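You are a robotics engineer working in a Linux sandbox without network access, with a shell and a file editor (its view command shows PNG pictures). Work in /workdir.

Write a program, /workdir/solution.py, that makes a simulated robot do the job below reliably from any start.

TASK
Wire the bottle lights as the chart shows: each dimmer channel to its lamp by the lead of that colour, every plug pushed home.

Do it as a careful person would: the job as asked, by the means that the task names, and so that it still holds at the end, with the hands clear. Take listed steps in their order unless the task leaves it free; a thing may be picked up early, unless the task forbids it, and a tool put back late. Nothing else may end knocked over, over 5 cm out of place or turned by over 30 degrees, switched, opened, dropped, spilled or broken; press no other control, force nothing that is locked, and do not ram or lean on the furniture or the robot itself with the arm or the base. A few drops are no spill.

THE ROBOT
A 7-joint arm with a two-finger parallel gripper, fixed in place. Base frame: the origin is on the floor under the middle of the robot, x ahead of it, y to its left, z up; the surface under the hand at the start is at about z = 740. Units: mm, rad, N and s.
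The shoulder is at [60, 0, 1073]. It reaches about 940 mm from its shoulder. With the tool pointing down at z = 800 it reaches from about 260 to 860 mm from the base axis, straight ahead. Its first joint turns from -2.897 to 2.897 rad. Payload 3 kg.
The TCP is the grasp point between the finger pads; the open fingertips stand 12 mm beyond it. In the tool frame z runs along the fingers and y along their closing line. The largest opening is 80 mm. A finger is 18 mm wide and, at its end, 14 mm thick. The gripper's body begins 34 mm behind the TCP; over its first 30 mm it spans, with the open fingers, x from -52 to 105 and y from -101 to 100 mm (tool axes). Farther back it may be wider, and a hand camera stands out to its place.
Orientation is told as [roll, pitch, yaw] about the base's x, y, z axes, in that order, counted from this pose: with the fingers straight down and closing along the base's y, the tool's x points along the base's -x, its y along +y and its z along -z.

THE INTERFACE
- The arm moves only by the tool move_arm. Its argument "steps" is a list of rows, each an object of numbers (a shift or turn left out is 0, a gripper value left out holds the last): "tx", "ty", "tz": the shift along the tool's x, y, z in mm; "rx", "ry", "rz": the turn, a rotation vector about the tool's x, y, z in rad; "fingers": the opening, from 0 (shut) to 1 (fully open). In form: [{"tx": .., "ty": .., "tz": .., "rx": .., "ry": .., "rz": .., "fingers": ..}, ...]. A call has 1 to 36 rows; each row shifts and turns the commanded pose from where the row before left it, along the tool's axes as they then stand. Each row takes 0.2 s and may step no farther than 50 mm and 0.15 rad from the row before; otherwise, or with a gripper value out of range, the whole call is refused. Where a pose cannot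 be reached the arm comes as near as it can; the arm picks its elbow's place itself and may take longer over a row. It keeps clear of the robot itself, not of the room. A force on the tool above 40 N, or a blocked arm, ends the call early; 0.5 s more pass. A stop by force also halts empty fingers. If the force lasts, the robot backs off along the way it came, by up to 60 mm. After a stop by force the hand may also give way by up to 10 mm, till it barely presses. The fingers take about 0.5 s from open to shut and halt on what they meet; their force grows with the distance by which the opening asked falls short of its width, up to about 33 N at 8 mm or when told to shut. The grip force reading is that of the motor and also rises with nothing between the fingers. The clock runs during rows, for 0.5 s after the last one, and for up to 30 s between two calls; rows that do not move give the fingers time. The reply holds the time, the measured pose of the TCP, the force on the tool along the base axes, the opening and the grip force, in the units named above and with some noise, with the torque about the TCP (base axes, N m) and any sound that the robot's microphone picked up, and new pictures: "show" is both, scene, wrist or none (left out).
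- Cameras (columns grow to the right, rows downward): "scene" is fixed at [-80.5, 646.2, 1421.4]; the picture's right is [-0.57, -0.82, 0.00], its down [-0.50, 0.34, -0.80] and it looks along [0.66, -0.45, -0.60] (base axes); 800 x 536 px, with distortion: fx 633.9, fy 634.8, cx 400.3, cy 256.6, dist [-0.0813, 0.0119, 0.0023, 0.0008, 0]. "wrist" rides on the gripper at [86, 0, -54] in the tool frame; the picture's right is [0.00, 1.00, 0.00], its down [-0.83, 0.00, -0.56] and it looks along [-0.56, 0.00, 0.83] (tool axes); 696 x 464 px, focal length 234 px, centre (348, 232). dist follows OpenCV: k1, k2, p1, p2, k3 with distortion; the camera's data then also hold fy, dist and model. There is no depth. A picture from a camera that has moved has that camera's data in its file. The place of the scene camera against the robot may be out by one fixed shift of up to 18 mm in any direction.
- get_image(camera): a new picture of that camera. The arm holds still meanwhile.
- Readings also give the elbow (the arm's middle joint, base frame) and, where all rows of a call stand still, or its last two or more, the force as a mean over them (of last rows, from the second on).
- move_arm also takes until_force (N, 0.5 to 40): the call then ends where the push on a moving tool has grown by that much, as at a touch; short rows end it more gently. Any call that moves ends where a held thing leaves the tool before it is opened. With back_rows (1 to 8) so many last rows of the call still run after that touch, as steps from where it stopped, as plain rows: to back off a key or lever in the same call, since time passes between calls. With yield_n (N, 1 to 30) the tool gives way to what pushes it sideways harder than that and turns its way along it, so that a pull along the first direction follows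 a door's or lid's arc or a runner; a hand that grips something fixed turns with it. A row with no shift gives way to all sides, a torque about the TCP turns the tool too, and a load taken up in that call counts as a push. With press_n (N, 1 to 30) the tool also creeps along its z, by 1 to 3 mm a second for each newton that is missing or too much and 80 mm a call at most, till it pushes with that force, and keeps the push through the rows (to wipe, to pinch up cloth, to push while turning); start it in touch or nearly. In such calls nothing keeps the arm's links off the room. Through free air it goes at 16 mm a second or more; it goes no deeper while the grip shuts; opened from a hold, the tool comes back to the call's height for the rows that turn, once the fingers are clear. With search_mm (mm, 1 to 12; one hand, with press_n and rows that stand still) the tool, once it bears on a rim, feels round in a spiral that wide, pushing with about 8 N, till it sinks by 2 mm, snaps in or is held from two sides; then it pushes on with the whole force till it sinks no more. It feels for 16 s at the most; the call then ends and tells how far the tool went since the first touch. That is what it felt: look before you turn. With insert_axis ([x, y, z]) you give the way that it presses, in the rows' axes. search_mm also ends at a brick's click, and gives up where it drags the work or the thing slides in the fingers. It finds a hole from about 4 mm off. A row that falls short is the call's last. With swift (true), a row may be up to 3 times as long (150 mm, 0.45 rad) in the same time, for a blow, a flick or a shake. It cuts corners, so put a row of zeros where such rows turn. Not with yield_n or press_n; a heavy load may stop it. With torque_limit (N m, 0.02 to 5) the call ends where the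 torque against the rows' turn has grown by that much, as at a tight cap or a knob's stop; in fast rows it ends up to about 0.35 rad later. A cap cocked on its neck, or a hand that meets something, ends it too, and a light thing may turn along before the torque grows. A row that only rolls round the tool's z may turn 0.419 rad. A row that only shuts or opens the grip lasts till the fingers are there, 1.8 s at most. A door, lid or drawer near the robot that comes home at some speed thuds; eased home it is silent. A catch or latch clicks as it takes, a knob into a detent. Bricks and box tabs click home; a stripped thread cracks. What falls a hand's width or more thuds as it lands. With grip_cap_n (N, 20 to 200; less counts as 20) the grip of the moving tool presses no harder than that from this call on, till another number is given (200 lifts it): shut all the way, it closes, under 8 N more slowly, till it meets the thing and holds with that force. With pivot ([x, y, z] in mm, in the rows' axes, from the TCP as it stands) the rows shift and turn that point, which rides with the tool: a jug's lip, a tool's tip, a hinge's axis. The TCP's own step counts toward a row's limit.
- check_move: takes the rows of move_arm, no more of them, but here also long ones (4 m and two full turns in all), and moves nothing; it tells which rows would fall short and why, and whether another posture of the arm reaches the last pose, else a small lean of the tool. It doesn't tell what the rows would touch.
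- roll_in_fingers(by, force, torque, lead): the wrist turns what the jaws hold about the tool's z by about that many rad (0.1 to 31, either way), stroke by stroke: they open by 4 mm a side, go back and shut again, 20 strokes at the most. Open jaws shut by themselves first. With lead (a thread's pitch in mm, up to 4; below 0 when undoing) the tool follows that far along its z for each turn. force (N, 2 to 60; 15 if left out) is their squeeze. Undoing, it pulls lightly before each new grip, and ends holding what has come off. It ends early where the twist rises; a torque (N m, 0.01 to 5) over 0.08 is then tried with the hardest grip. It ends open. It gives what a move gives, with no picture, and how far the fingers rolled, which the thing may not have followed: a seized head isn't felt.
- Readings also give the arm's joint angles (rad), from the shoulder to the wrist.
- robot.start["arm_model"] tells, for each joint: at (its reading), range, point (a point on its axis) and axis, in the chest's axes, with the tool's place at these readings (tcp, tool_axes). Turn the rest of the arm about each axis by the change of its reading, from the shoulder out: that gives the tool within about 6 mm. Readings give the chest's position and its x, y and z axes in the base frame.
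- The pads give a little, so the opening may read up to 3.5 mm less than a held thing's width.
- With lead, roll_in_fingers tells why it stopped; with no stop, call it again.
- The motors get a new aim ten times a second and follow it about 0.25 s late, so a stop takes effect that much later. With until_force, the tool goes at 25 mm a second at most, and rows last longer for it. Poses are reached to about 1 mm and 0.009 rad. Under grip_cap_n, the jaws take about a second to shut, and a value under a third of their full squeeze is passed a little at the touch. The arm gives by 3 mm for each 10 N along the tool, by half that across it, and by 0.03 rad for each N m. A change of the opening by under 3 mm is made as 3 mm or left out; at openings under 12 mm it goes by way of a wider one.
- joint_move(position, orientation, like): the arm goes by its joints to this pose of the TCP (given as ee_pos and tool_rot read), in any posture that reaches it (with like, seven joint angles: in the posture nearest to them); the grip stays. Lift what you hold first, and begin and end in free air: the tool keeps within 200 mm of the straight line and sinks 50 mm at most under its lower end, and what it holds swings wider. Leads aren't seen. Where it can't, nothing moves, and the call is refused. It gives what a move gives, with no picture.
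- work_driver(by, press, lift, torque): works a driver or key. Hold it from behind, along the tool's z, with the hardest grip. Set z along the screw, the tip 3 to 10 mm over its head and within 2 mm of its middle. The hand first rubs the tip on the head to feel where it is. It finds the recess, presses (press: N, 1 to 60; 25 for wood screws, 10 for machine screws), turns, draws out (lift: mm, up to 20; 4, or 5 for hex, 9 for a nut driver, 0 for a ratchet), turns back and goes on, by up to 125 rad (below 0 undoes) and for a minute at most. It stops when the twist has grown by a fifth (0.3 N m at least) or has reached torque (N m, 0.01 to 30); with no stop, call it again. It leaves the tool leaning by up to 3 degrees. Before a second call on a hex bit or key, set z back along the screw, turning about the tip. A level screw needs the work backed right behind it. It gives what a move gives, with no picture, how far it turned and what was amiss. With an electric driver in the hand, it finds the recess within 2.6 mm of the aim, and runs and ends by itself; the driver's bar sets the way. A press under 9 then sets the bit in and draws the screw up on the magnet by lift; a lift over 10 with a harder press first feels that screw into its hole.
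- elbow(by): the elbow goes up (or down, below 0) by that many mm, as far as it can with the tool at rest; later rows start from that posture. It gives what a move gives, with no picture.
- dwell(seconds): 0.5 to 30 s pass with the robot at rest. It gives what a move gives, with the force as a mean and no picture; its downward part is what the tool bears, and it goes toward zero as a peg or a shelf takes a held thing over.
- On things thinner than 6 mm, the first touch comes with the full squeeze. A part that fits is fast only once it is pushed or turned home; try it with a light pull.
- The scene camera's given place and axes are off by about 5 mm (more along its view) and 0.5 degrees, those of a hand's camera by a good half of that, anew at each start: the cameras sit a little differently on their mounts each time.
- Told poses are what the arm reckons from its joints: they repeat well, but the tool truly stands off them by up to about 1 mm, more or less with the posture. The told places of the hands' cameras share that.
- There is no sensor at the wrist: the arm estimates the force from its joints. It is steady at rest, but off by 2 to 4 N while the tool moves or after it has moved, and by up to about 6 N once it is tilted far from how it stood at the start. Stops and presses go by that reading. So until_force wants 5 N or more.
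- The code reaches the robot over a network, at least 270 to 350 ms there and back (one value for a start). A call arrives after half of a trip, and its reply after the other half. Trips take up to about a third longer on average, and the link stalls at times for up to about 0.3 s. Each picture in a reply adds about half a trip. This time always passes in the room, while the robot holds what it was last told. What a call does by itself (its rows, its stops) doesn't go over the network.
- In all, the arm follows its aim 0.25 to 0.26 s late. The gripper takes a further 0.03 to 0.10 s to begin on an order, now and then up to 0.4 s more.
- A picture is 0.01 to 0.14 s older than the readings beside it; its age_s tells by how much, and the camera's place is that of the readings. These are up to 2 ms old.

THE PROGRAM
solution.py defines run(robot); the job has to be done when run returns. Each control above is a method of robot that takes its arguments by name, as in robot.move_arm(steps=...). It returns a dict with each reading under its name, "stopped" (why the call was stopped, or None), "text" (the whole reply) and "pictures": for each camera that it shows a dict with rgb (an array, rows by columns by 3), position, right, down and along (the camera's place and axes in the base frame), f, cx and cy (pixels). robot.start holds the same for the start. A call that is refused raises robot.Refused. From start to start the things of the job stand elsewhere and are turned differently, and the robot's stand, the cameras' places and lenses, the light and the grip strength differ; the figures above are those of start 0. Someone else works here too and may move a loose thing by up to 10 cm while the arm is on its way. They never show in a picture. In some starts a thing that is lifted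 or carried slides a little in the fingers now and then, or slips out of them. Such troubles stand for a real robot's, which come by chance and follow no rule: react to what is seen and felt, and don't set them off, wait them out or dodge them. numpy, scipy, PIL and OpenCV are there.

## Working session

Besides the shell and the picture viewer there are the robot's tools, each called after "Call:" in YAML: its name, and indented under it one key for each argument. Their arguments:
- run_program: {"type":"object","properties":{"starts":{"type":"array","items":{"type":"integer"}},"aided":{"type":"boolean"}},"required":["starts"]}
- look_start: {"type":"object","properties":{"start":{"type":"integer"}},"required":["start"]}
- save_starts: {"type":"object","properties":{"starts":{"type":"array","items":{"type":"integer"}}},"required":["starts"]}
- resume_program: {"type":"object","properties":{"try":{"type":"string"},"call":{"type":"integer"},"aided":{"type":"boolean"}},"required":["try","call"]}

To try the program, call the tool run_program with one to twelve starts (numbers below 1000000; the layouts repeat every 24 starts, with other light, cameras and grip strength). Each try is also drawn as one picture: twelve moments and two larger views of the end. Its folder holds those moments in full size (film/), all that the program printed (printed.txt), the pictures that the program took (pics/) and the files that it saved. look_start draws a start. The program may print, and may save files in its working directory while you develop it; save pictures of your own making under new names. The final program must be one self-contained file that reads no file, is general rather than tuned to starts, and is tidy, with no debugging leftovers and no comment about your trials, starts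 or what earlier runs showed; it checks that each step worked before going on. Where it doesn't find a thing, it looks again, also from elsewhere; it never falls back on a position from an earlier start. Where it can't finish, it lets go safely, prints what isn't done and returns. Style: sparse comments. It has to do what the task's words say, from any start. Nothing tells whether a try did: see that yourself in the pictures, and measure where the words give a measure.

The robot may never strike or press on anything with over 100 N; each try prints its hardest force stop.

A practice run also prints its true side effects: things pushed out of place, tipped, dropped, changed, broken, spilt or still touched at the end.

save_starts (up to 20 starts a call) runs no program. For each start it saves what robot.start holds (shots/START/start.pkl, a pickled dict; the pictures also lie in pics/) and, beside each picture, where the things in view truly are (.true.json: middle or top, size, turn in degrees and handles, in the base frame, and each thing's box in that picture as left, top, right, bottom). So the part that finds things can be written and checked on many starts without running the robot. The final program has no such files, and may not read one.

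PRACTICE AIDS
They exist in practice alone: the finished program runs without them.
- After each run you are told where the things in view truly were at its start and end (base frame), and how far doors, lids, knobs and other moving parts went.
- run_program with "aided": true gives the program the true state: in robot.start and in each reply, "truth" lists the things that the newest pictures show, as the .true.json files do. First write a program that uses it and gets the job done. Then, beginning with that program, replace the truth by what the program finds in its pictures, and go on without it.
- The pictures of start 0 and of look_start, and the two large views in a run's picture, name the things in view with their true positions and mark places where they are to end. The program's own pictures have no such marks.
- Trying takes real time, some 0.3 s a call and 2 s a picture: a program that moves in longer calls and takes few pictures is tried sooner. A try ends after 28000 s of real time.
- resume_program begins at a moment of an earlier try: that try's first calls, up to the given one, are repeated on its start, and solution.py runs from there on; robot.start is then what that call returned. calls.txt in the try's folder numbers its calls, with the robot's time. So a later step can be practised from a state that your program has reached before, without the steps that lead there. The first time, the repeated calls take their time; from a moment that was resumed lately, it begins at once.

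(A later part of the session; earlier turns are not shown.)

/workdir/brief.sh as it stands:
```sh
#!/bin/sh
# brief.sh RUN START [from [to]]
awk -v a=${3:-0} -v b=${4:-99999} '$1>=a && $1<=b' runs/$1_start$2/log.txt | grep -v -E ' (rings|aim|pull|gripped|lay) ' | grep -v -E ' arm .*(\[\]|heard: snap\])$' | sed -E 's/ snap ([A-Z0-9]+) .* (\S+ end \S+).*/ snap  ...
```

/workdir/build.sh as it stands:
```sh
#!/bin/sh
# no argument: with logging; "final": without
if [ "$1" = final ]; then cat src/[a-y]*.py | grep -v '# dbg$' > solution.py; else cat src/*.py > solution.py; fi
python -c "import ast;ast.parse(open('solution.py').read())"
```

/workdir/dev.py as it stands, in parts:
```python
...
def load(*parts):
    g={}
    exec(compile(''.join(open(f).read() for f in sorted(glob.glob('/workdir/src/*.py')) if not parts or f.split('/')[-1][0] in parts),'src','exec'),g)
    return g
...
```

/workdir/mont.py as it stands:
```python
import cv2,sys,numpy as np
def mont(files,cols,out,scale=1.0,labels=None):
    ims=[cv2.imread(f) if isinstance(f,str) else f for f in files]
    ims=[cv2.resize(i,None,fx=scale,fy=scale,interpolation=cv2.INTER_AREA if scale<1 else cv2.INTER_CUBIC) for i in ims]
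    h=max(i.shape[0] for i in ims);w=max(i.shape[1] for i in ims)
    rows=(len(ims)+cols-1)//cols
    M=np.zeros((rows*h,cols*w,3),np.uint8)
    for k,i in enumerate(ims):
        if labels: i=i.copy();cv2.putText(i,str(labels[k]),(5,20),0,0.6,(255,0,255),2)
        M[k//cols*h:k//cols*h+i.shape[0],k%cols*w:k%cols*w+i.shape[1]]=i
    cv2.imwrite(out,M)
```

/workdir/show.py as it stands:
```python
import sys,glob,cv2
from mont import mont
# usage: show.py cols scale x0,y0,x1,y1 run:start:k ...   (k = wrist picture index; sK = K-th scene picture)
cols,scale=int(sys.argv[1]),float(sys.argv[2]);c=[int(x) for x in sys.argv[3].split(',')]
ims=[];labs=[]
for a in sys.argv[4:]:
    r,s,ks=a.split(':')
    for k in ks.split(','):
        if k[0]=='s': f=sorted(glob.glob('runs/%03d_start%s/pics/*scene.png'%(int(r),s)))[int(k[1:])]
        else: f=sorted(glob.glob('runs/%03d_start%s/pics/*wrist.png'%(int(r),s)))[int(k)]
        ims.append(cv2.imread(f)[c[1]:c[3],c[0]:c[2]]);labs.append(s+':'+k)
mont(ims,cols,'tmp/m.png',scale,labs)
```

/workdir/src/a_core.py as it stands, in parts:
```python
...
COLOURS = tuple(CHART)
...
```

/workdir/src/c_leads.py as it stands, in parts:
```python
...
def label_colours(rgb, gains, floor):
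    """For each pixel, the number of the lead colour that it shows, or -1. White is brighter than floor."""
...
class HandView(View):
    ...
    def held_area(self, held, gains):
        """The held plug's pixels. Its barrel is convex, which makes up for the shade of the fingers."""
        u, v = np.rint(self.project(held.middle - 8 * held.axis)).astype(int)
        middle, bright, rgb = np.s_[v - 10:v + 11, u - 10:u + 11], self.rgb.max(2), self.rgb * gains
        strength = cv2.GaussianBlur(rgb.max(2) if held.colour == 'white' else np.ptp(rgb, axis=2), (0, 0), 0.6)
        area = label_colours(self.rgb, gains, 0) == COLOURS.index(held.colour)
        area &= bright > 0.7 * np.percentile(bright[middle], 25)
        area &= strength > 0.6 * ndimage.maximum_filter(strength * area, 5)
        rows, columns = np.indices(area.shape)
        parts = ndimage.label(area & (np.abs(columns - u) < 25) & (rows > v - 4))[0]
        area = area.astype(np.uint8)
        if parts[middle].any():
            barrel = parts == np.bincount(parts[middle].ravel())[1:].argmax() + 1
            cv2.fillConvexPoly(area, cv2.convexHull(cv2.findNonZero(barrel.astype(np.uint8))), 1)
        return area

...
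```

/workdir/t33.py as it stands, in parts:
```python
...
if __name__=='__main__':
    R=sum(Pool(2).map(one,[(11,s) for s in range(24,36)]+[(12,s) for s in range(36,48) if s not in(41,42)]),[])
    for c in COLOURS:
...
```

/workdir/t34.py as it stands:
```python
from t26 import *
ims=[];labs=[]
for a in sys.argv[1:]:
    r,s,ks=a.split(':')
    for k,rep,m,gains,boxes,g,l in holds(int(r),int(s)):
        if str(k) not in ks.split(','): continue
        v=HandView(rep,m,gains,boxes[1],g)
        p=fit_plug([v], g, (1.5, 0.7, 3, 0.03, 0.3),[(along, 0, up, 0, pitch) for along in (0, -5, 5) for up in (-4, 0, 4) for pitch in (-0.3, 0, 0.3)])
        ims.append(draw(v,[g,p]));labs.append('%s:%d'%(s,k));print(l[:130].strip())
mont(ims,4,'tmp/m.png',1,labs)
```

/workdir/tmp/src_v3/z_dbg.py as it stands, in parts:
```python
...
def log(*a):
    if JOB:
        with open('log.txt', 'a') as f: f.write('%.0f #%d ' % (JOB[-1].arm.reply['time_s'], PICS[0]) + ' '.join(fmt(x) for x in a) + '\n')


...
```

```bash
cd /workdir && cat > t36.py <<'EOF'
import sys,re
b=tr=''
for l in sys.stdin:
    t=l.split()
    if t[2]=='box': b=' '.join(t[4:])
    elif t[2]=='TRUE': tr=' '.join(t[3:6])
    elif t[2]=='CASE': print('\n'+' '.join(t[3:]).ljust(12),'box',b.ljust(19),end=' ')
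    elif t[2] in('snap','nosnap'):
        x=[y for y in t[4:t.index('end') if 'end' in t else None] if int(y.split(':')[1])>=4]
        print(t[2],' '.join(x[:9]),end=' ')
    elif t[2]=='out': print('out',t[3],end='')
    elif t[2] in ('REACH','SETBACK'): print('\n'+l.strip()[:150],end='')
EOF
python t36.py < runs/016_start65/log.txt
```

```text
0 0 0 0      box [0.38 -0.39] 0.05   snap 0.7:4 1.9:5 2.9:7 3.7:10 4.1:12 5.9:11 7.6:10 out 2.18
2 0 0 0      box [-0.33 0.09] 0.05   snap 1.6:5 2.4:5 2.9:8 3.8:8 5.2:10 7.6:8 out 1.28
-2 0 0 0     box [0.31 -0.03] 0.05   snap 2.3:4 3.0:7 4.0:9 4.8:10 7.4:9 out 1.74
4 0 0 0      box [-0.19 0.17] 0.00   snap 1.4:4 2.4:5 2.9:8 3.5:10 4.0:13 5.2:14 5.9:15 7.8:15 out 1.08
-4 0 0 0     box [0.00 -0.07] 0.04   snap 2.5:4 3.4:5 3.8:8 4.6:11 5.0:14 7.1:13 8.3:12 out 2.50
6 0 0 0      box [-0.19 0.03] 0.03   nosnap 1.2:6 1.4:9 1.8:12 2.0:16 out 1.16
-6 0 0 0     box [0.14 0.00] 0.03    snap 3.3:4 4.0:8 4.5:13 4.8:14 6.7:14 8.5:12 out 1.37
9 0 0 0      box [-0.64 0.42] -0.16  nosnap 0.4:4 0.6:6 0.8:12 0.8:15 0.9:21 out 2.14
-9 0 0 0     box [0.15 -0.12] -0.21  nosnap 3.2:4 3.4:9 3.8:12 4.7:13 4.7:16 out 1.72
0 0 0 1.50   box [-0.01 0.07] -0.22  snap 2.3:4 2.8:5 4.0:8 5.5:8 6.5:9 8.0:9 out 3.30
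0 0 0 -1.50  box [-0.02 0.06] -0.25  snap 1.7:4 2.8:4 3.7:8 4.1:10 5.5:11 6.2:11 7.6:12 out 1.11
0 0 0 2.50   box [-0.02 -0.13] -0.26 snap -1.1:4 -1.1:8 1.7:4 2.9:4 3.6:7 4.6:9 5.9:9 7.4:9 out 2.57
0 0 0 -2.50  box [0.00 0.06] -0.26   snap 2.5:6 3.4:9 3.6:11 3.9:14 4.5:17 5.6:18 7.0:19 7.8:19 out 1.79
0 0 0 3.50   box [-0.95 0.38] -0.48  nosnap -0.9:7 -0.8:10 -0.8:14 -0.8:19 out 1.74
0 0 0 -3.50  box [0.05 -0.04] -0.51  nosnap -0.9:4 -0.9:7 -0.8:10 -0.8:17 out 2.09
0 0 1.50 0   box [0.20 0.01] -0.53   snap 1.4:4 2.3:5 3.5:7 3.9:10 5.1:10 6.5:9 8.1:9 out 0.77
0 0 -1.50 0  box [-0.07 0.07] -0.48  snap 3.0:5 3.6:7 4.5:10 5.9:9 7.2:9 out 1.43
0 0 2.50 0   box [-0.17 -0.08] -0.48 snap 1.5:4 1.9:5 3.1:7 3.9:8 4.6:12 6.4:10 8.0:11 out 2.18
0 0 -2.50 0  box [0.10 0.33] -0.59   snap -0.5:6 1.8:5 2.5:6 3.8:7 4.3:10 5.8:10 7.1:10 out 1.58
0 0 3.50 0   box [-0.01 -0.12] -0.53 snap -0.7:5 2.3:5 2.7:7 3.7:9 4.6:11 5.9:10 8.3:10 out 1.99
0 0 -3.50 0  box [0.12 0.19] -0.71   nosnap -0.9:7 -0.9:12 -0.9:15 -0.9:18 out 1.98
0 3 0 0      box [-0.28 0.19] -0.64  snap 1.4:4 1.8:5 2.5:6 3.6:7 4.3:11 4.8:12 6.7:10 8.3:12 out 1.95
0 -3 0 0     box [0.15 0.12] -0.66   snap 3.0:4 3.8:8 4.4:9 6.0:8 7.7:9 out 2.67
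0 6 0 0      box [-0.14 -0.18] -0.69 nosnap 1.0:4 2.2:5 2.4:8 2.7:11 2.9:14 3.7:18 out 1.15
0 -6 0 0     box [0.06 0.14] -0.64   snap 2.2:5 2.6:7 3.5:11 3.9:14 4.4:16 4.5:18 6.4:17 6.6:21 6.7:24 out 2.27
838 #89 REACH 690 every row is in reach
838 #89 REACH 694 every row is in reach
838 #89 REACH 698 every row is in reach
838 #89 REACH 702 every row is in reach
838 #89 REACH 706 every row is in reach
838 #89 REACH 710 every row is in reach
838 #89 REACH 714 every row is in reach
838 #89 REACH 718 every row is in reach
838 #89 REACH 722 every row is in reach
```

```bash
cd /workdir && python - <<'EOF'
import pickle,numpy as np
np.set_printoptions(precision=2,suppress=True)
s=pickle.load(open('shots/17/start.pkl','rb'));m=s['arm_model']
P=np.array(m['point']);A=np.array(m['axis']);print(P,A,m['tcp'],m['at'],sep='\n')
from scipy.spatial.transform import Rotation as R
def meet(i,j):
    t=np.linalg.lstsq(np.c_[A[i],-A[j]],P[j]-P[i],rcond=None)[0];return P[i]+t[0]*A[i],P[j]+t[1]*A[j]
S=meet(0,1);W=meet(4,5);print(S,W)
for q in np.arange(0.1,1.3,0.1):
    w=P[3]+R.from_rotvec(A[3]*(q-m['at'][3])).apply(W[0]-P[3]);print(round(q,1),round(np.linalg.norm(w-S[0]),1),end='; ')
print((W[0]-m['tcp'])@np.array(m['tool_axes']).T)
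EOF
awk '$1>=775 && $1<=786' runs/015_start63/joints.txt | cut -c1-110 | sed -n '1p;$p'; awk '$1>=878 && $1<=888' runs/015_start63/joints.txt | cut -c1-110 | tail -2; cat runs/01[125]_start*/log.txt | grep -c 'out of reach'; grep -h 'out of reach' runs/01[15]_start*/log.txt runs/009*/log.txt | cut -c1-250 | head -5
```

```text
[[ 60.    0.    0. ]
 [ 60.    0.    0. ]
 [ 29.4 -74.1 305.7]
 [ 58.9   0.1 326.6]
 [197.8 347.2 206.5]
 [197.8 347.2 206.5]
 [230.6 429.   99.6]]
[[ 0.    0.    1.  ]
 [-0.92  0.38  0.  ]
 [-0.1  -0.23  0.97]
 [-0.93  0.37 -0.  ]
 [ 0.32  0.8  -0.5 ]
 [-0.93  0.37  0.  ]
 [-0.    0.   -1.  ]]
[230.6, 429.2, -0.4]
[1.17897, -0.25656, 0.01257, 2.34974, 0.00454, 1.0472, 1.18839]
(array([60.,  0.,  0.]), array([60.,  0.,  0.])) (array([197.8, 347.2, 206.5]), array([197.8, 347.2, 206.5]))
0.1 707.3; 0.2 712.9; 0.3 716.8; 0.4 718.9; 0.5 719.2; 0.6 717.7; 0.7 714.5; 0.8 709.4; 0.9 702.6; 1.0 694.1; 1.1 683.9; 1.2 671.9; [  32.88  -81.71 -207.  ]
776 #104 [0.55 1.19 0.10 1.06 0.21 0.52 -0.93] [737.50 487.00 781.90] [1.31 0.42 -0.12]
786 #104 [0.56 1.22 0.09 0.99 0.20 0.56 -0.91] [739.50 493.80 781.70] [1.31 0.41 -0.11]
887 #113 [0.56 1.27 0.10 0.92 0.18 0.55 -0.94] [745.70 504.30 783.60] [1.34 0.43 -0.15]
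888 #113 [0.56 1.27 0.10 0.91 0.18 0.55 -0.94] [746.00 505.10 783.60] [1.34 0.43 -0.15]
11grep: runs/009*/log.txt: No such file or directory
```

```bash
cd /workdir && W=150 ./brief.sh 015 63 490 700 | grep -v -E ' (elbow|unwind|hold|box|survey) '; grep -E ' lay ' runs/015_start63/log.txt runs/015_start62/log.txt | cut -d: -f2 | tr '\n' ';'; python show.py 3 0.9 0,0,696,464 15:63:80,81,92,s1 15:62:43,s1
```

```text
556 #77 snap 4 8.1:9 end 8.8:11
573 #81 SETBACK white the plug is not in sight
589 #86 unplug white
604 #86 arm [430.41 559.75 783.40] [429.80 560.40 782.30] [-0.20 -0.50 -0.70] 13.70 [heard: pop]
666 #89 snap 4 8.9:11 end 9.2:12
684 #93 SETBACK white the plug is not in sight
69 #14 lay -200.00 29.06 -90.00;349 #54 lay -225.00 320.04 -89.96;510 #74 lay -230.00 231.99 -90.00;623 #86 lay -230.00 237.03 -90.00;739 #101 lay -215.00 -123.96 -90.00;1004 #130 lay -200.00 -47.38 -90.00;1172 #152 lay -215.00 197.16 -90.00;196 #34 lay -195.00 325.07 -79.54;358 #51 lay -200.00 325.09 -79.32;451 #61 lay -200.00 -44.83 -90.00;608 #81 lay -200.00 29.00 -90.00;768 #101 lay -185.00 152.09 -90.00;934 #121 lay -205.00 -118.96 -90.00;
```

View /workdir/tmp/m.png

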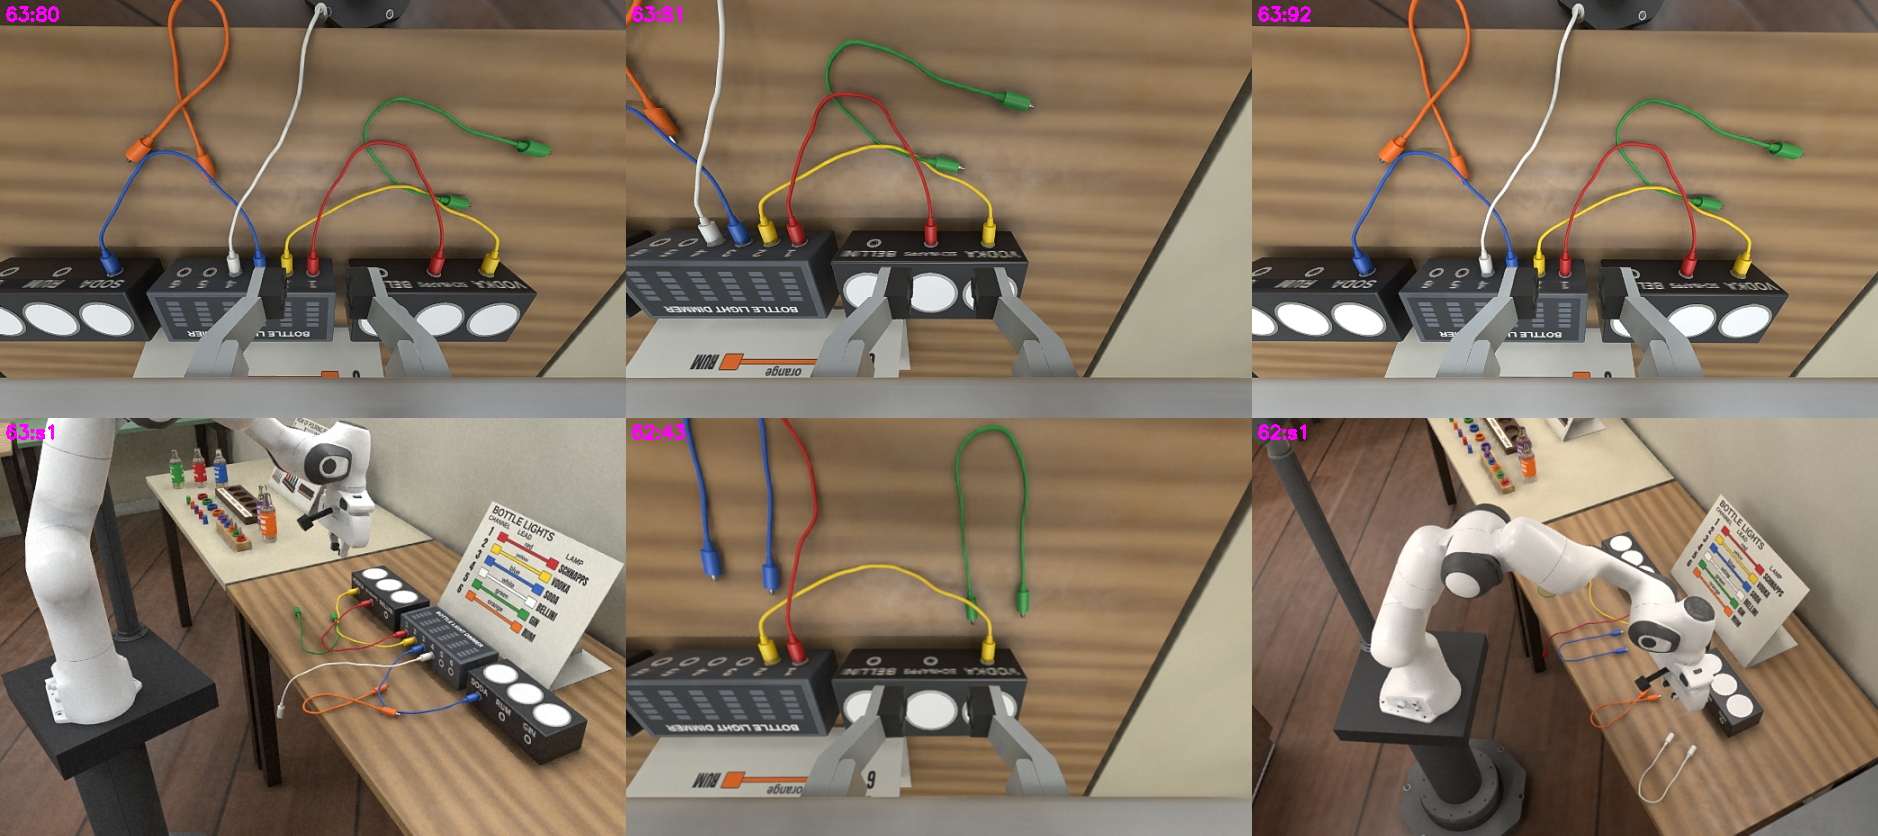

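```bash
cd /workdir && cat > t37.py <<'EOF'
import re,glob,sys,numpy as np
R=[]
for d in sorted(glob.glob('runs/%s_start*'%sys.argv[1])):
    if d[-2:] in('41','42'): continue
    L=open(d+'/log.txt').read().splitlines()
    for i,l in enumerate(L):
        t=l.split()
        if t[2]=='lay':
            c=next(x.split()[3] for x in L[:i][::-1] if x.split()[2] in('grasp','unplug'))
            j=next((j for j in range(i,len(L)) if L[j].split()[2]=='survey'),None)
            if j is None or any('SETBACK' in x or 'nosnap' in x for x in L[i:j]): continue
            m=re.search(c+r':\[\[(.*?)\]',L[j]+' ')
            m0=re.search(c+r':\[\]',L[j])
            p=np.array(m[1].split(),float) if m and not m0 else None
            a,b=float(t[3]),float(t[4])
            if p is None: print(d[5:],c,a,b,t[5],'lost')
            else: R.append((COL.index(c) if 0 else c,a,b,p[0]-a,p[1]-b,p[3],p[2]))
for c in sorted({r[0] for r in R}):
    a=np.array([r[1:] for r in R if r[0]==c]);print(c,len(a),a.mean(0).round(),a.std(0).round(),'min',a[:,2].min(),(a[:,0]+a[:,2]).min())
a=np.array([r[1:] for r in R]);print(np.percentile(a[:,2],[1,5,25,50,75,95,99]),np.percentile(a[:,0],[5,25,50,75,95]))
EOF
python t37.py '01[25]'
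```

```text
012_start39 white -230.0 237.55 -90.00 lost
012_start39 white -230.0 237.53 -90.00 lost
015_start63 white -230.0 231.99 -90.00 lost
015_start63 white -230.0 237.03 -90.00 lost
blue 22 [-200.   29.    3.   -3.   90.  748.] [ 0.  2.  9. 17.  9.  1.] min -11.0 -211.0
green 20 [-206. -113.  -13.    6.  105.  748.] [ 4. 18. 20. 13. 22.  1.] min -62.0 -267.0
orange 25 [-201.  -45.   -4.   -3.   95.  748.] [ 2.  1.  9. 13. 10.  1.] min -35.0 -240.0
red 26 [-202.  307.   -5.   -6.   88.  748.] [ 8. 17. 16. 11. 13.  1.] min -37.0 -232.0
white 23 [-208.  199.    7.  -18.   90.  749.] [11. 24. 46. 50. 19.  2.] min -14.0 -230.0
yellow 9 [-197.  251.   -1.    1.   89.  748.] [ 5. 17.  4.  6.  8.  0.] min -8.0 -208.0
[-54.56 -25.4   -7.    -4.     3.    15.2   35.32] [-215. -205. -200. -200. -190.]
```

```bash
cd /workdir && python t34.py 15:69:127,163 15:70:97 11:33:52; W=170 ./brief.sh 015 70 620 710 | grep -v survey
```

```text
901 #127 hold red 0.89 [-2.39 -0.67 7.59] shift [-0.96 -0.67 0.01] pitch -2.81 0.41 gap 13.80
1163 #163 hold red 0.79 [-6.80 -0.82 3.43] shift [-1.10 -0.82 -1.79] pitch -10.24 -0.27 gap 13.60
708 #97 hold blue 0.79 [0.29 0.45 12.71] shift [0.49 0.45 2.67] pitch 13.78 0.26 gap 13.70
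346 #52 hold orange 0.99 [-1.33 0.34 6.88] shift [0.17 0.34 0.10] pitch -16.57 -15.43 gap 14.30
627 #87 snap 6 9.4:9 end 9.5:12
643 #91 move blue SODA 18.00 True
650 #94 grasp blue [-59.49 29.59] 747.75 pitch -1.92 match 0.97 0.98 cost 3.00 gap 21 [0.00 0.22 0.00]
665 #94 arm [563.13 246.69 900.00] [570.10 250.00 886.20] [2.50 0.60 -1.00] 13.40 [stopped in row 3: the force on the tool changed by as much as was asked
666 #94 held back [2.00 0.30 -0.70] 13.40
701 #94 elbow [-0.48 0.66 0.60 2.01 -0.61 0.40 -0.01] [-0.20 0.57 0.34 2.04 -0.21 0.33 -0.27] [0.89 0.50 0.10]
704 #96 box SODA [0.49 0.08] -0.09
708 #97 hold blue 0.79 shift [0.49 0.45 2.67] pitch 13.78 0.26 gap 13.70
708 #97 SETBACK blue the plug has turned in the fingers
```

View /workdir/tmp/m.png

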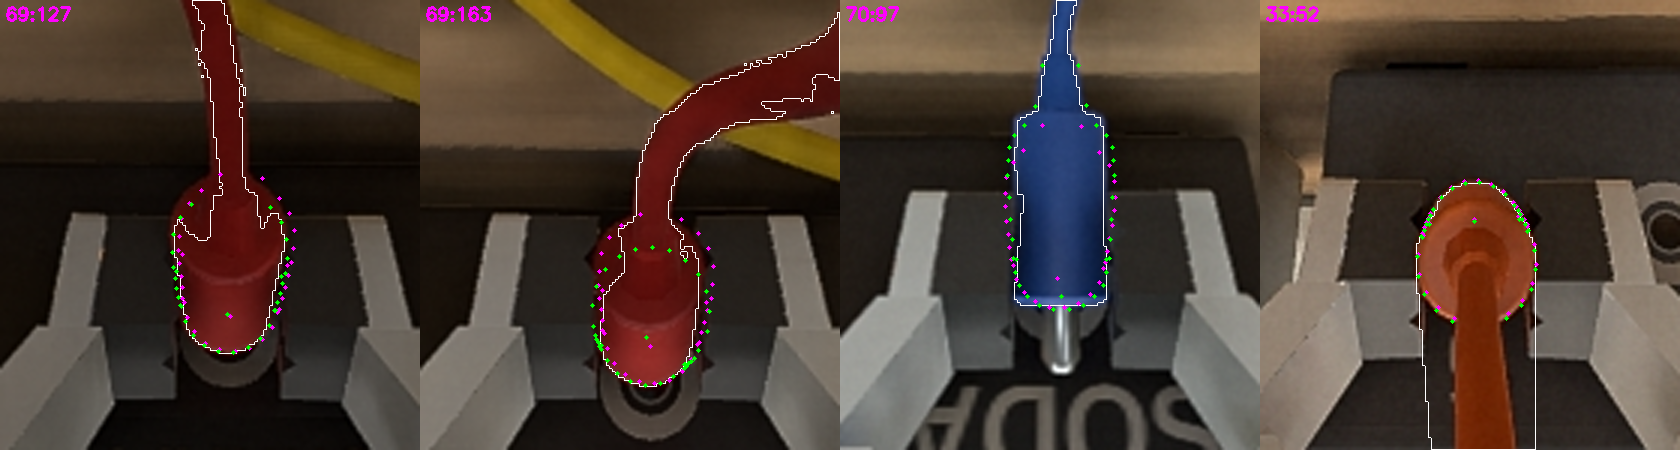

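```bash
cd /workdir && python - <<'EOF'
def sub(f,a,b):
    s=open(f).read(); assert s.count(a)==1,(f,a,s.count(a)); open(f,'w').write(s.replace(a,b))
s=open('src/c_leads.py').read()
a=s.index("        middle, bright, rgb = np.s_");b=s.index("        area &= strength > 0.6")
s=s[:a]+'''        middle, white = np.s_[v - 10:v + 11, u - 10:u + 11], held.colour == 'white'
        rgb = self.rgb * gains * np.float32(150 / max(np.percentile(self.rgb.max(2)[middle], 25), 40))
        strength = cv2.GaussianBlur(rgb.max(2) if white else np.ptp(rgb, axis=2), (0, 0), 0.6)
        area = label_colours(rgb, 1, 105) == COLOURS.index(held.colour)
'''+s[b:]
open('src/c_leads.py','w').write(s)
EOF
sed -i 's/\[(11,s) for s in range(24,36)\]+/[(15,s) for s in range(60,72)]+[(11,s) for s in range(24,36)]+/; s/<0.93/<0.95/' t33.py; sh build.sh; python t33.py
```

```text
   red 68 med [0.99, 0.29, -0.13, 0.74] sd [0.0, 1.7, 0.21, 0.67] 0.99
   yellow 68 med [0.99, -1.89, -0.12, -0.14] sd [0.0, 1.16, 0.21, 0.51] 0.96
   blue 69 med [0.99, -0.14, 0.16, 0.84] sd [0.0, 1.25, 0.19, 0.61] 0.97
   white 69 med [0.99, -0.41, 0.06, -0.04] sd [0.0, 1.18, 0.17, 0.54] 0.96
   green 62 med [0.99, 1.38, -0.12, 1.44] sd [0.01, 1.6, 0.28, 0.68] 0.9
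   orange 70 med [0.99, -0.77, -0.13, 0.41] sd [0.0, 1.05, 0.2, 0.52] 0.98
(15, 70, 97, 'blue', 'SETBACK', 'snap') [0.8, 13.47, 0.28, 3.13]
(11, 24, 39, 'white', 'nosnap', 'nosnap') [0.92, 11.58, 0.4, 1.51]
(11, 24, 42, 'white', 'nosnap', 'nosnap') [0.93, 10.94, 0.18, 1.38]
(11, 24, 45, 'white', 'nosnap', 'nosnap') [0.92, 10.41, 0.11, 1.19]
(11, 24, 48, 'white', 'SETBACK', 'nosnap') [0.93, 14.61, 0.18, 3.66]
(11, 33, 52, 'orange', 'nosnap', 'snap') [0.87, -0.31, -0.58, 0.29]
(11, 33, 55, 'orange', 'nosnap', 'nosnap') [0.8, 1.55, -0.53, 0.77]
(11, 33, 58, 'orange', 'nosnap', 'nosnap') [0.87, -2.35, -1.06, 0.42]
(11, 33, 61, 'orange', 'nosnap', 'nosnap') [0.81, 6.08, -0.55, 3.04]
(11, 34, 133, 'green', 'snap', 'snap') [0.9, 0.59, -0.56, 1.62]
(12, 46, 104, 'blue', 'nosnap', 'snap') [0.8, 9.48, 0.2, 1.79]
(12, 46, 107, 'blue', 'nosnap', 'nosnap') [0.82, 4.53, 0.51, 1.15]
(12, 46, 110, 'blue', 'nosnap', 'nosnap') [0.84, 26.22, 0.24, 16.34]
(12, 46, 113, 'blue', 'nosnap', 'nosnap') [0.74, -16.01, -0.23, -9.06]
(12, 46, 116, 'blue', 'nosnap', 'nosnap') [0.76, -15.72, -0.25, -8.09]
(12, 46, 119, 'blue', 'nosnap', 'nosnap') [0.77, -16.13, -0.19, -8.66]
```

```bash
cd /workdir && wc -l src/*.py && cat src/e_arm.py
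```

```text
  119 src/a_core.py
  165 src/b_boxes.py
  231 src/c_leads.py
   90 src/d_grasp.py
  130 src/e_arm.py
  505 src/f_job.py
   34 src/z_dbg.py
 1274 total


class Arm:
    """Moves the tool through poses in the base frame and keeps track of the commanded pose."""
    REACH, SAFE_Z = 702.0, BOX_TOP + 28

    def __init__(self, robot):
        self.robot, self.reply = robot, robot.start
        self.place, self.axes = pose_of(robot.start)
        self.shoulder = np.add(robot.start['chest position'],
                               np.dot(robot.start['arm_model']['point'][1], robot.start['chest axes']))
        self.heard = ''

    @property
    def gap(self):
        return self.reply['finger_gap']

    @property
    def force(self):
        return np.array(self.reply['wrist_force'], float)

    def measured(self):
        return pose_of(self.reply)

    def stretch(self, place, axes):
        """The distance from shoulder to wrist that a pose needs."""
        span = place - 207 * axes[:, 2] - self.shoulder
        along = span @ axes[:, 2]
        return np.hypot(along, np.linalg.norm(span - along * axes[:, 2]) - 88)

    def angles(self, place, axes):
        """Yaw, lean and roll, with the yaw counted the way that the last joint can turn."""
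        yaw, roll, lean = Rotation.from_matrix(axes @ TOOL_DOWN).as_euler('ZXY')
        middle = yaw_of(place - self.shoulder) + np.pi / 4
        return np.array([middle + wrap(yaw - middle), -lean, roll])

    def reaches(self, place, axes):
        twist = self.angles(place, axes)[0] - yaw_of(place - self.shoulder) - np.pi / 4
        return self.stretch(place, axes) < self.REACH and abs(twist) < 2.68

    def eased(self, place, axes):
        """The axes, tilted outward as far as it takes to reach place."""
        hinge = unit(np.cross(place - self.shoulder, UP))
        tilted = (turn(tilt * hinge) @ axes for tilt in np.arange(0, 0.9, 0.01))
        return next((t for t in tilted if self.stretch(place, t) < self.REACH), axes)

    def rows(self, poses, step):
        place, axes, rows = self.place, self.axes, []
        for goal, goal_axes in poses:
            start, angles = place, self.angles(place, axes)
            change = np.zeros(3) if goal_axes is None else self.angles(goal, goal_axes) - angles
            count = int(max(1, np.ceil(np.linalg.norm(goal - start) / step), np.ceil(np.linalg.norm(change) / 0.1)))
            for part in np.arange(1, count + 1) / count:
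                there = start + part * (goal - start)
                twist = Rotation.from_matrix(axes.T @ self.eased(there, tool_axes(*angles + part * change))).as_rotvec()
                twist *= min(1, 0.149 / max(np.linalg.norm(twist), 1e-9))
                values = np.concatenate([axes.T @ (there - place), twist])
                place, axes = there, axes @ turn(twist)
                rows.append((dict(zip(('tx', 'ty', 'tz', 'rx', 'ry', 'rz'), map(float, values))), place, axes))
        return rows

    def follow(self, poses, step=40.0, gap=None, look=False, rest=0, loaded=False, **options):
        """Goes through (place, axes) poses; False where the arm was stopped or fell short."""
        rows = self.rows(poses, step)
        rows += [({}, *rows[-1][1:])] * (rest + look)
        if gap is not None:
            rows[0][0]['fingers'] = float(gap) / 80
        self.heard = ''
        while rows:
            part, rows = rows[:36], rows[36:]
            self.reply = self.robot.move_arm(steps=[row for row, _, _ in part],
                                             show='wrist' if look and not rows else 'none', **options)
            PICS[0] += bool(look and not rows); jlog(self)  # dbg
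            self.heard += ''.join(line for line in self.reply['text'].splitlines() if line.startswith('heard'))
            self.place, self.axes = part[-1][1:]
            place, axes = self.measured()
            failed = bool(self.reply['stopped']) or 'out of reach' in self.reply['text']
            astray = (np.linalg.norm(place - self.place) > 3
                      or Rotation.from_matrix(axes.T @ self.axes).magnitude() > 0.015)
            if failed or astray and not loaded or self.heard: log('arm', self.place, place, self.force, self.gap, [l[:150] for l in self.reply['text'].splitlines() if l.startswith(('stopped', 'out of', 'heard'))])  # dbg
            if failed or astray and not loaded:
                self.place, self.axes = place, axes
            if failed:
                return False
        return True

    def go(self, place, axes=None, **options):
        return self.follow([(place, axes)], **options)

    def carry(self, poses):
        """Goes through poses slowly; False as soon as something holds the hand back or its load is lost."""
        free = self.force
        for pose in poses:
            for _ in range(5):
                if self.follow([pose], until_force=7):
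                    break
                self.go(self.place, rest=1)
                log('held back', self.force - free, self.gap)  # dbg
                if np.linalg.norm(self.force - free) > 5.5 or self.gap < 0.5:
                    return False
            else:
                return False
        return True

    def travel(self, place, axes, **options):
        """Goes to a pose without passing lower than the tops of the boxes on the way."""
        way = [(np.array([*self.place[:2], self.SAFE_Z]), None)] * bool(self.place[2] < self.SAFE_Z - 3)
        way += [(np.array([*place[:2], self.SAFE_Z]), axes)] * bool(place[2] < self.SAFE_Z - 3)
        return self.follow(way + [(place, axes)], **options)

    def lift_elbow(self):
        """Undoes the twist that builds up in the upper arm, with the tool at rest."""
        if abs(self.reply['joint angles'][2]) > 0.5:
            before = self.reply['joint angles']  # dbg
            self.reply = self.robot.elbow(by=200)
            log('elbow', before, self.reply['joint angles'], self.measured()[0] - self.place); jlog(self)  # dbg
            self.place, self.axes = self.measured()

    def unwind(self):
        """Goes back to the usual posture. The hand may swing, so it has to be empty and high."""
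        if abs(self.reply['joint angles'][2]) > 0.4:
            outward, before = yaw_of(self.place - self.shoulder), self.reply
            usual = [outward, 0.4, 0.0, 2.0, 0.0, 1.0, float(outward - self.angles(self.place, self.axes)[0])]
            with contextlib.suppress(self.robot.Refused):
                self.reply = self.robot.joint_move(position=before['ee_pos'], orientation=before['tool_rot'], like=usual)
            log('unwind', before['joint angles'], self.reply['joint angles'], self.measured()[0] - self.place, self.reply['time_s'] - before['time_s']); jlog(self)  # dbg
            self.place, self.axes = self.measured()

    def grip(self, gap, **options):
        return self.go(self.place, gap=gap, rest=2, loaded=True, **options)
```

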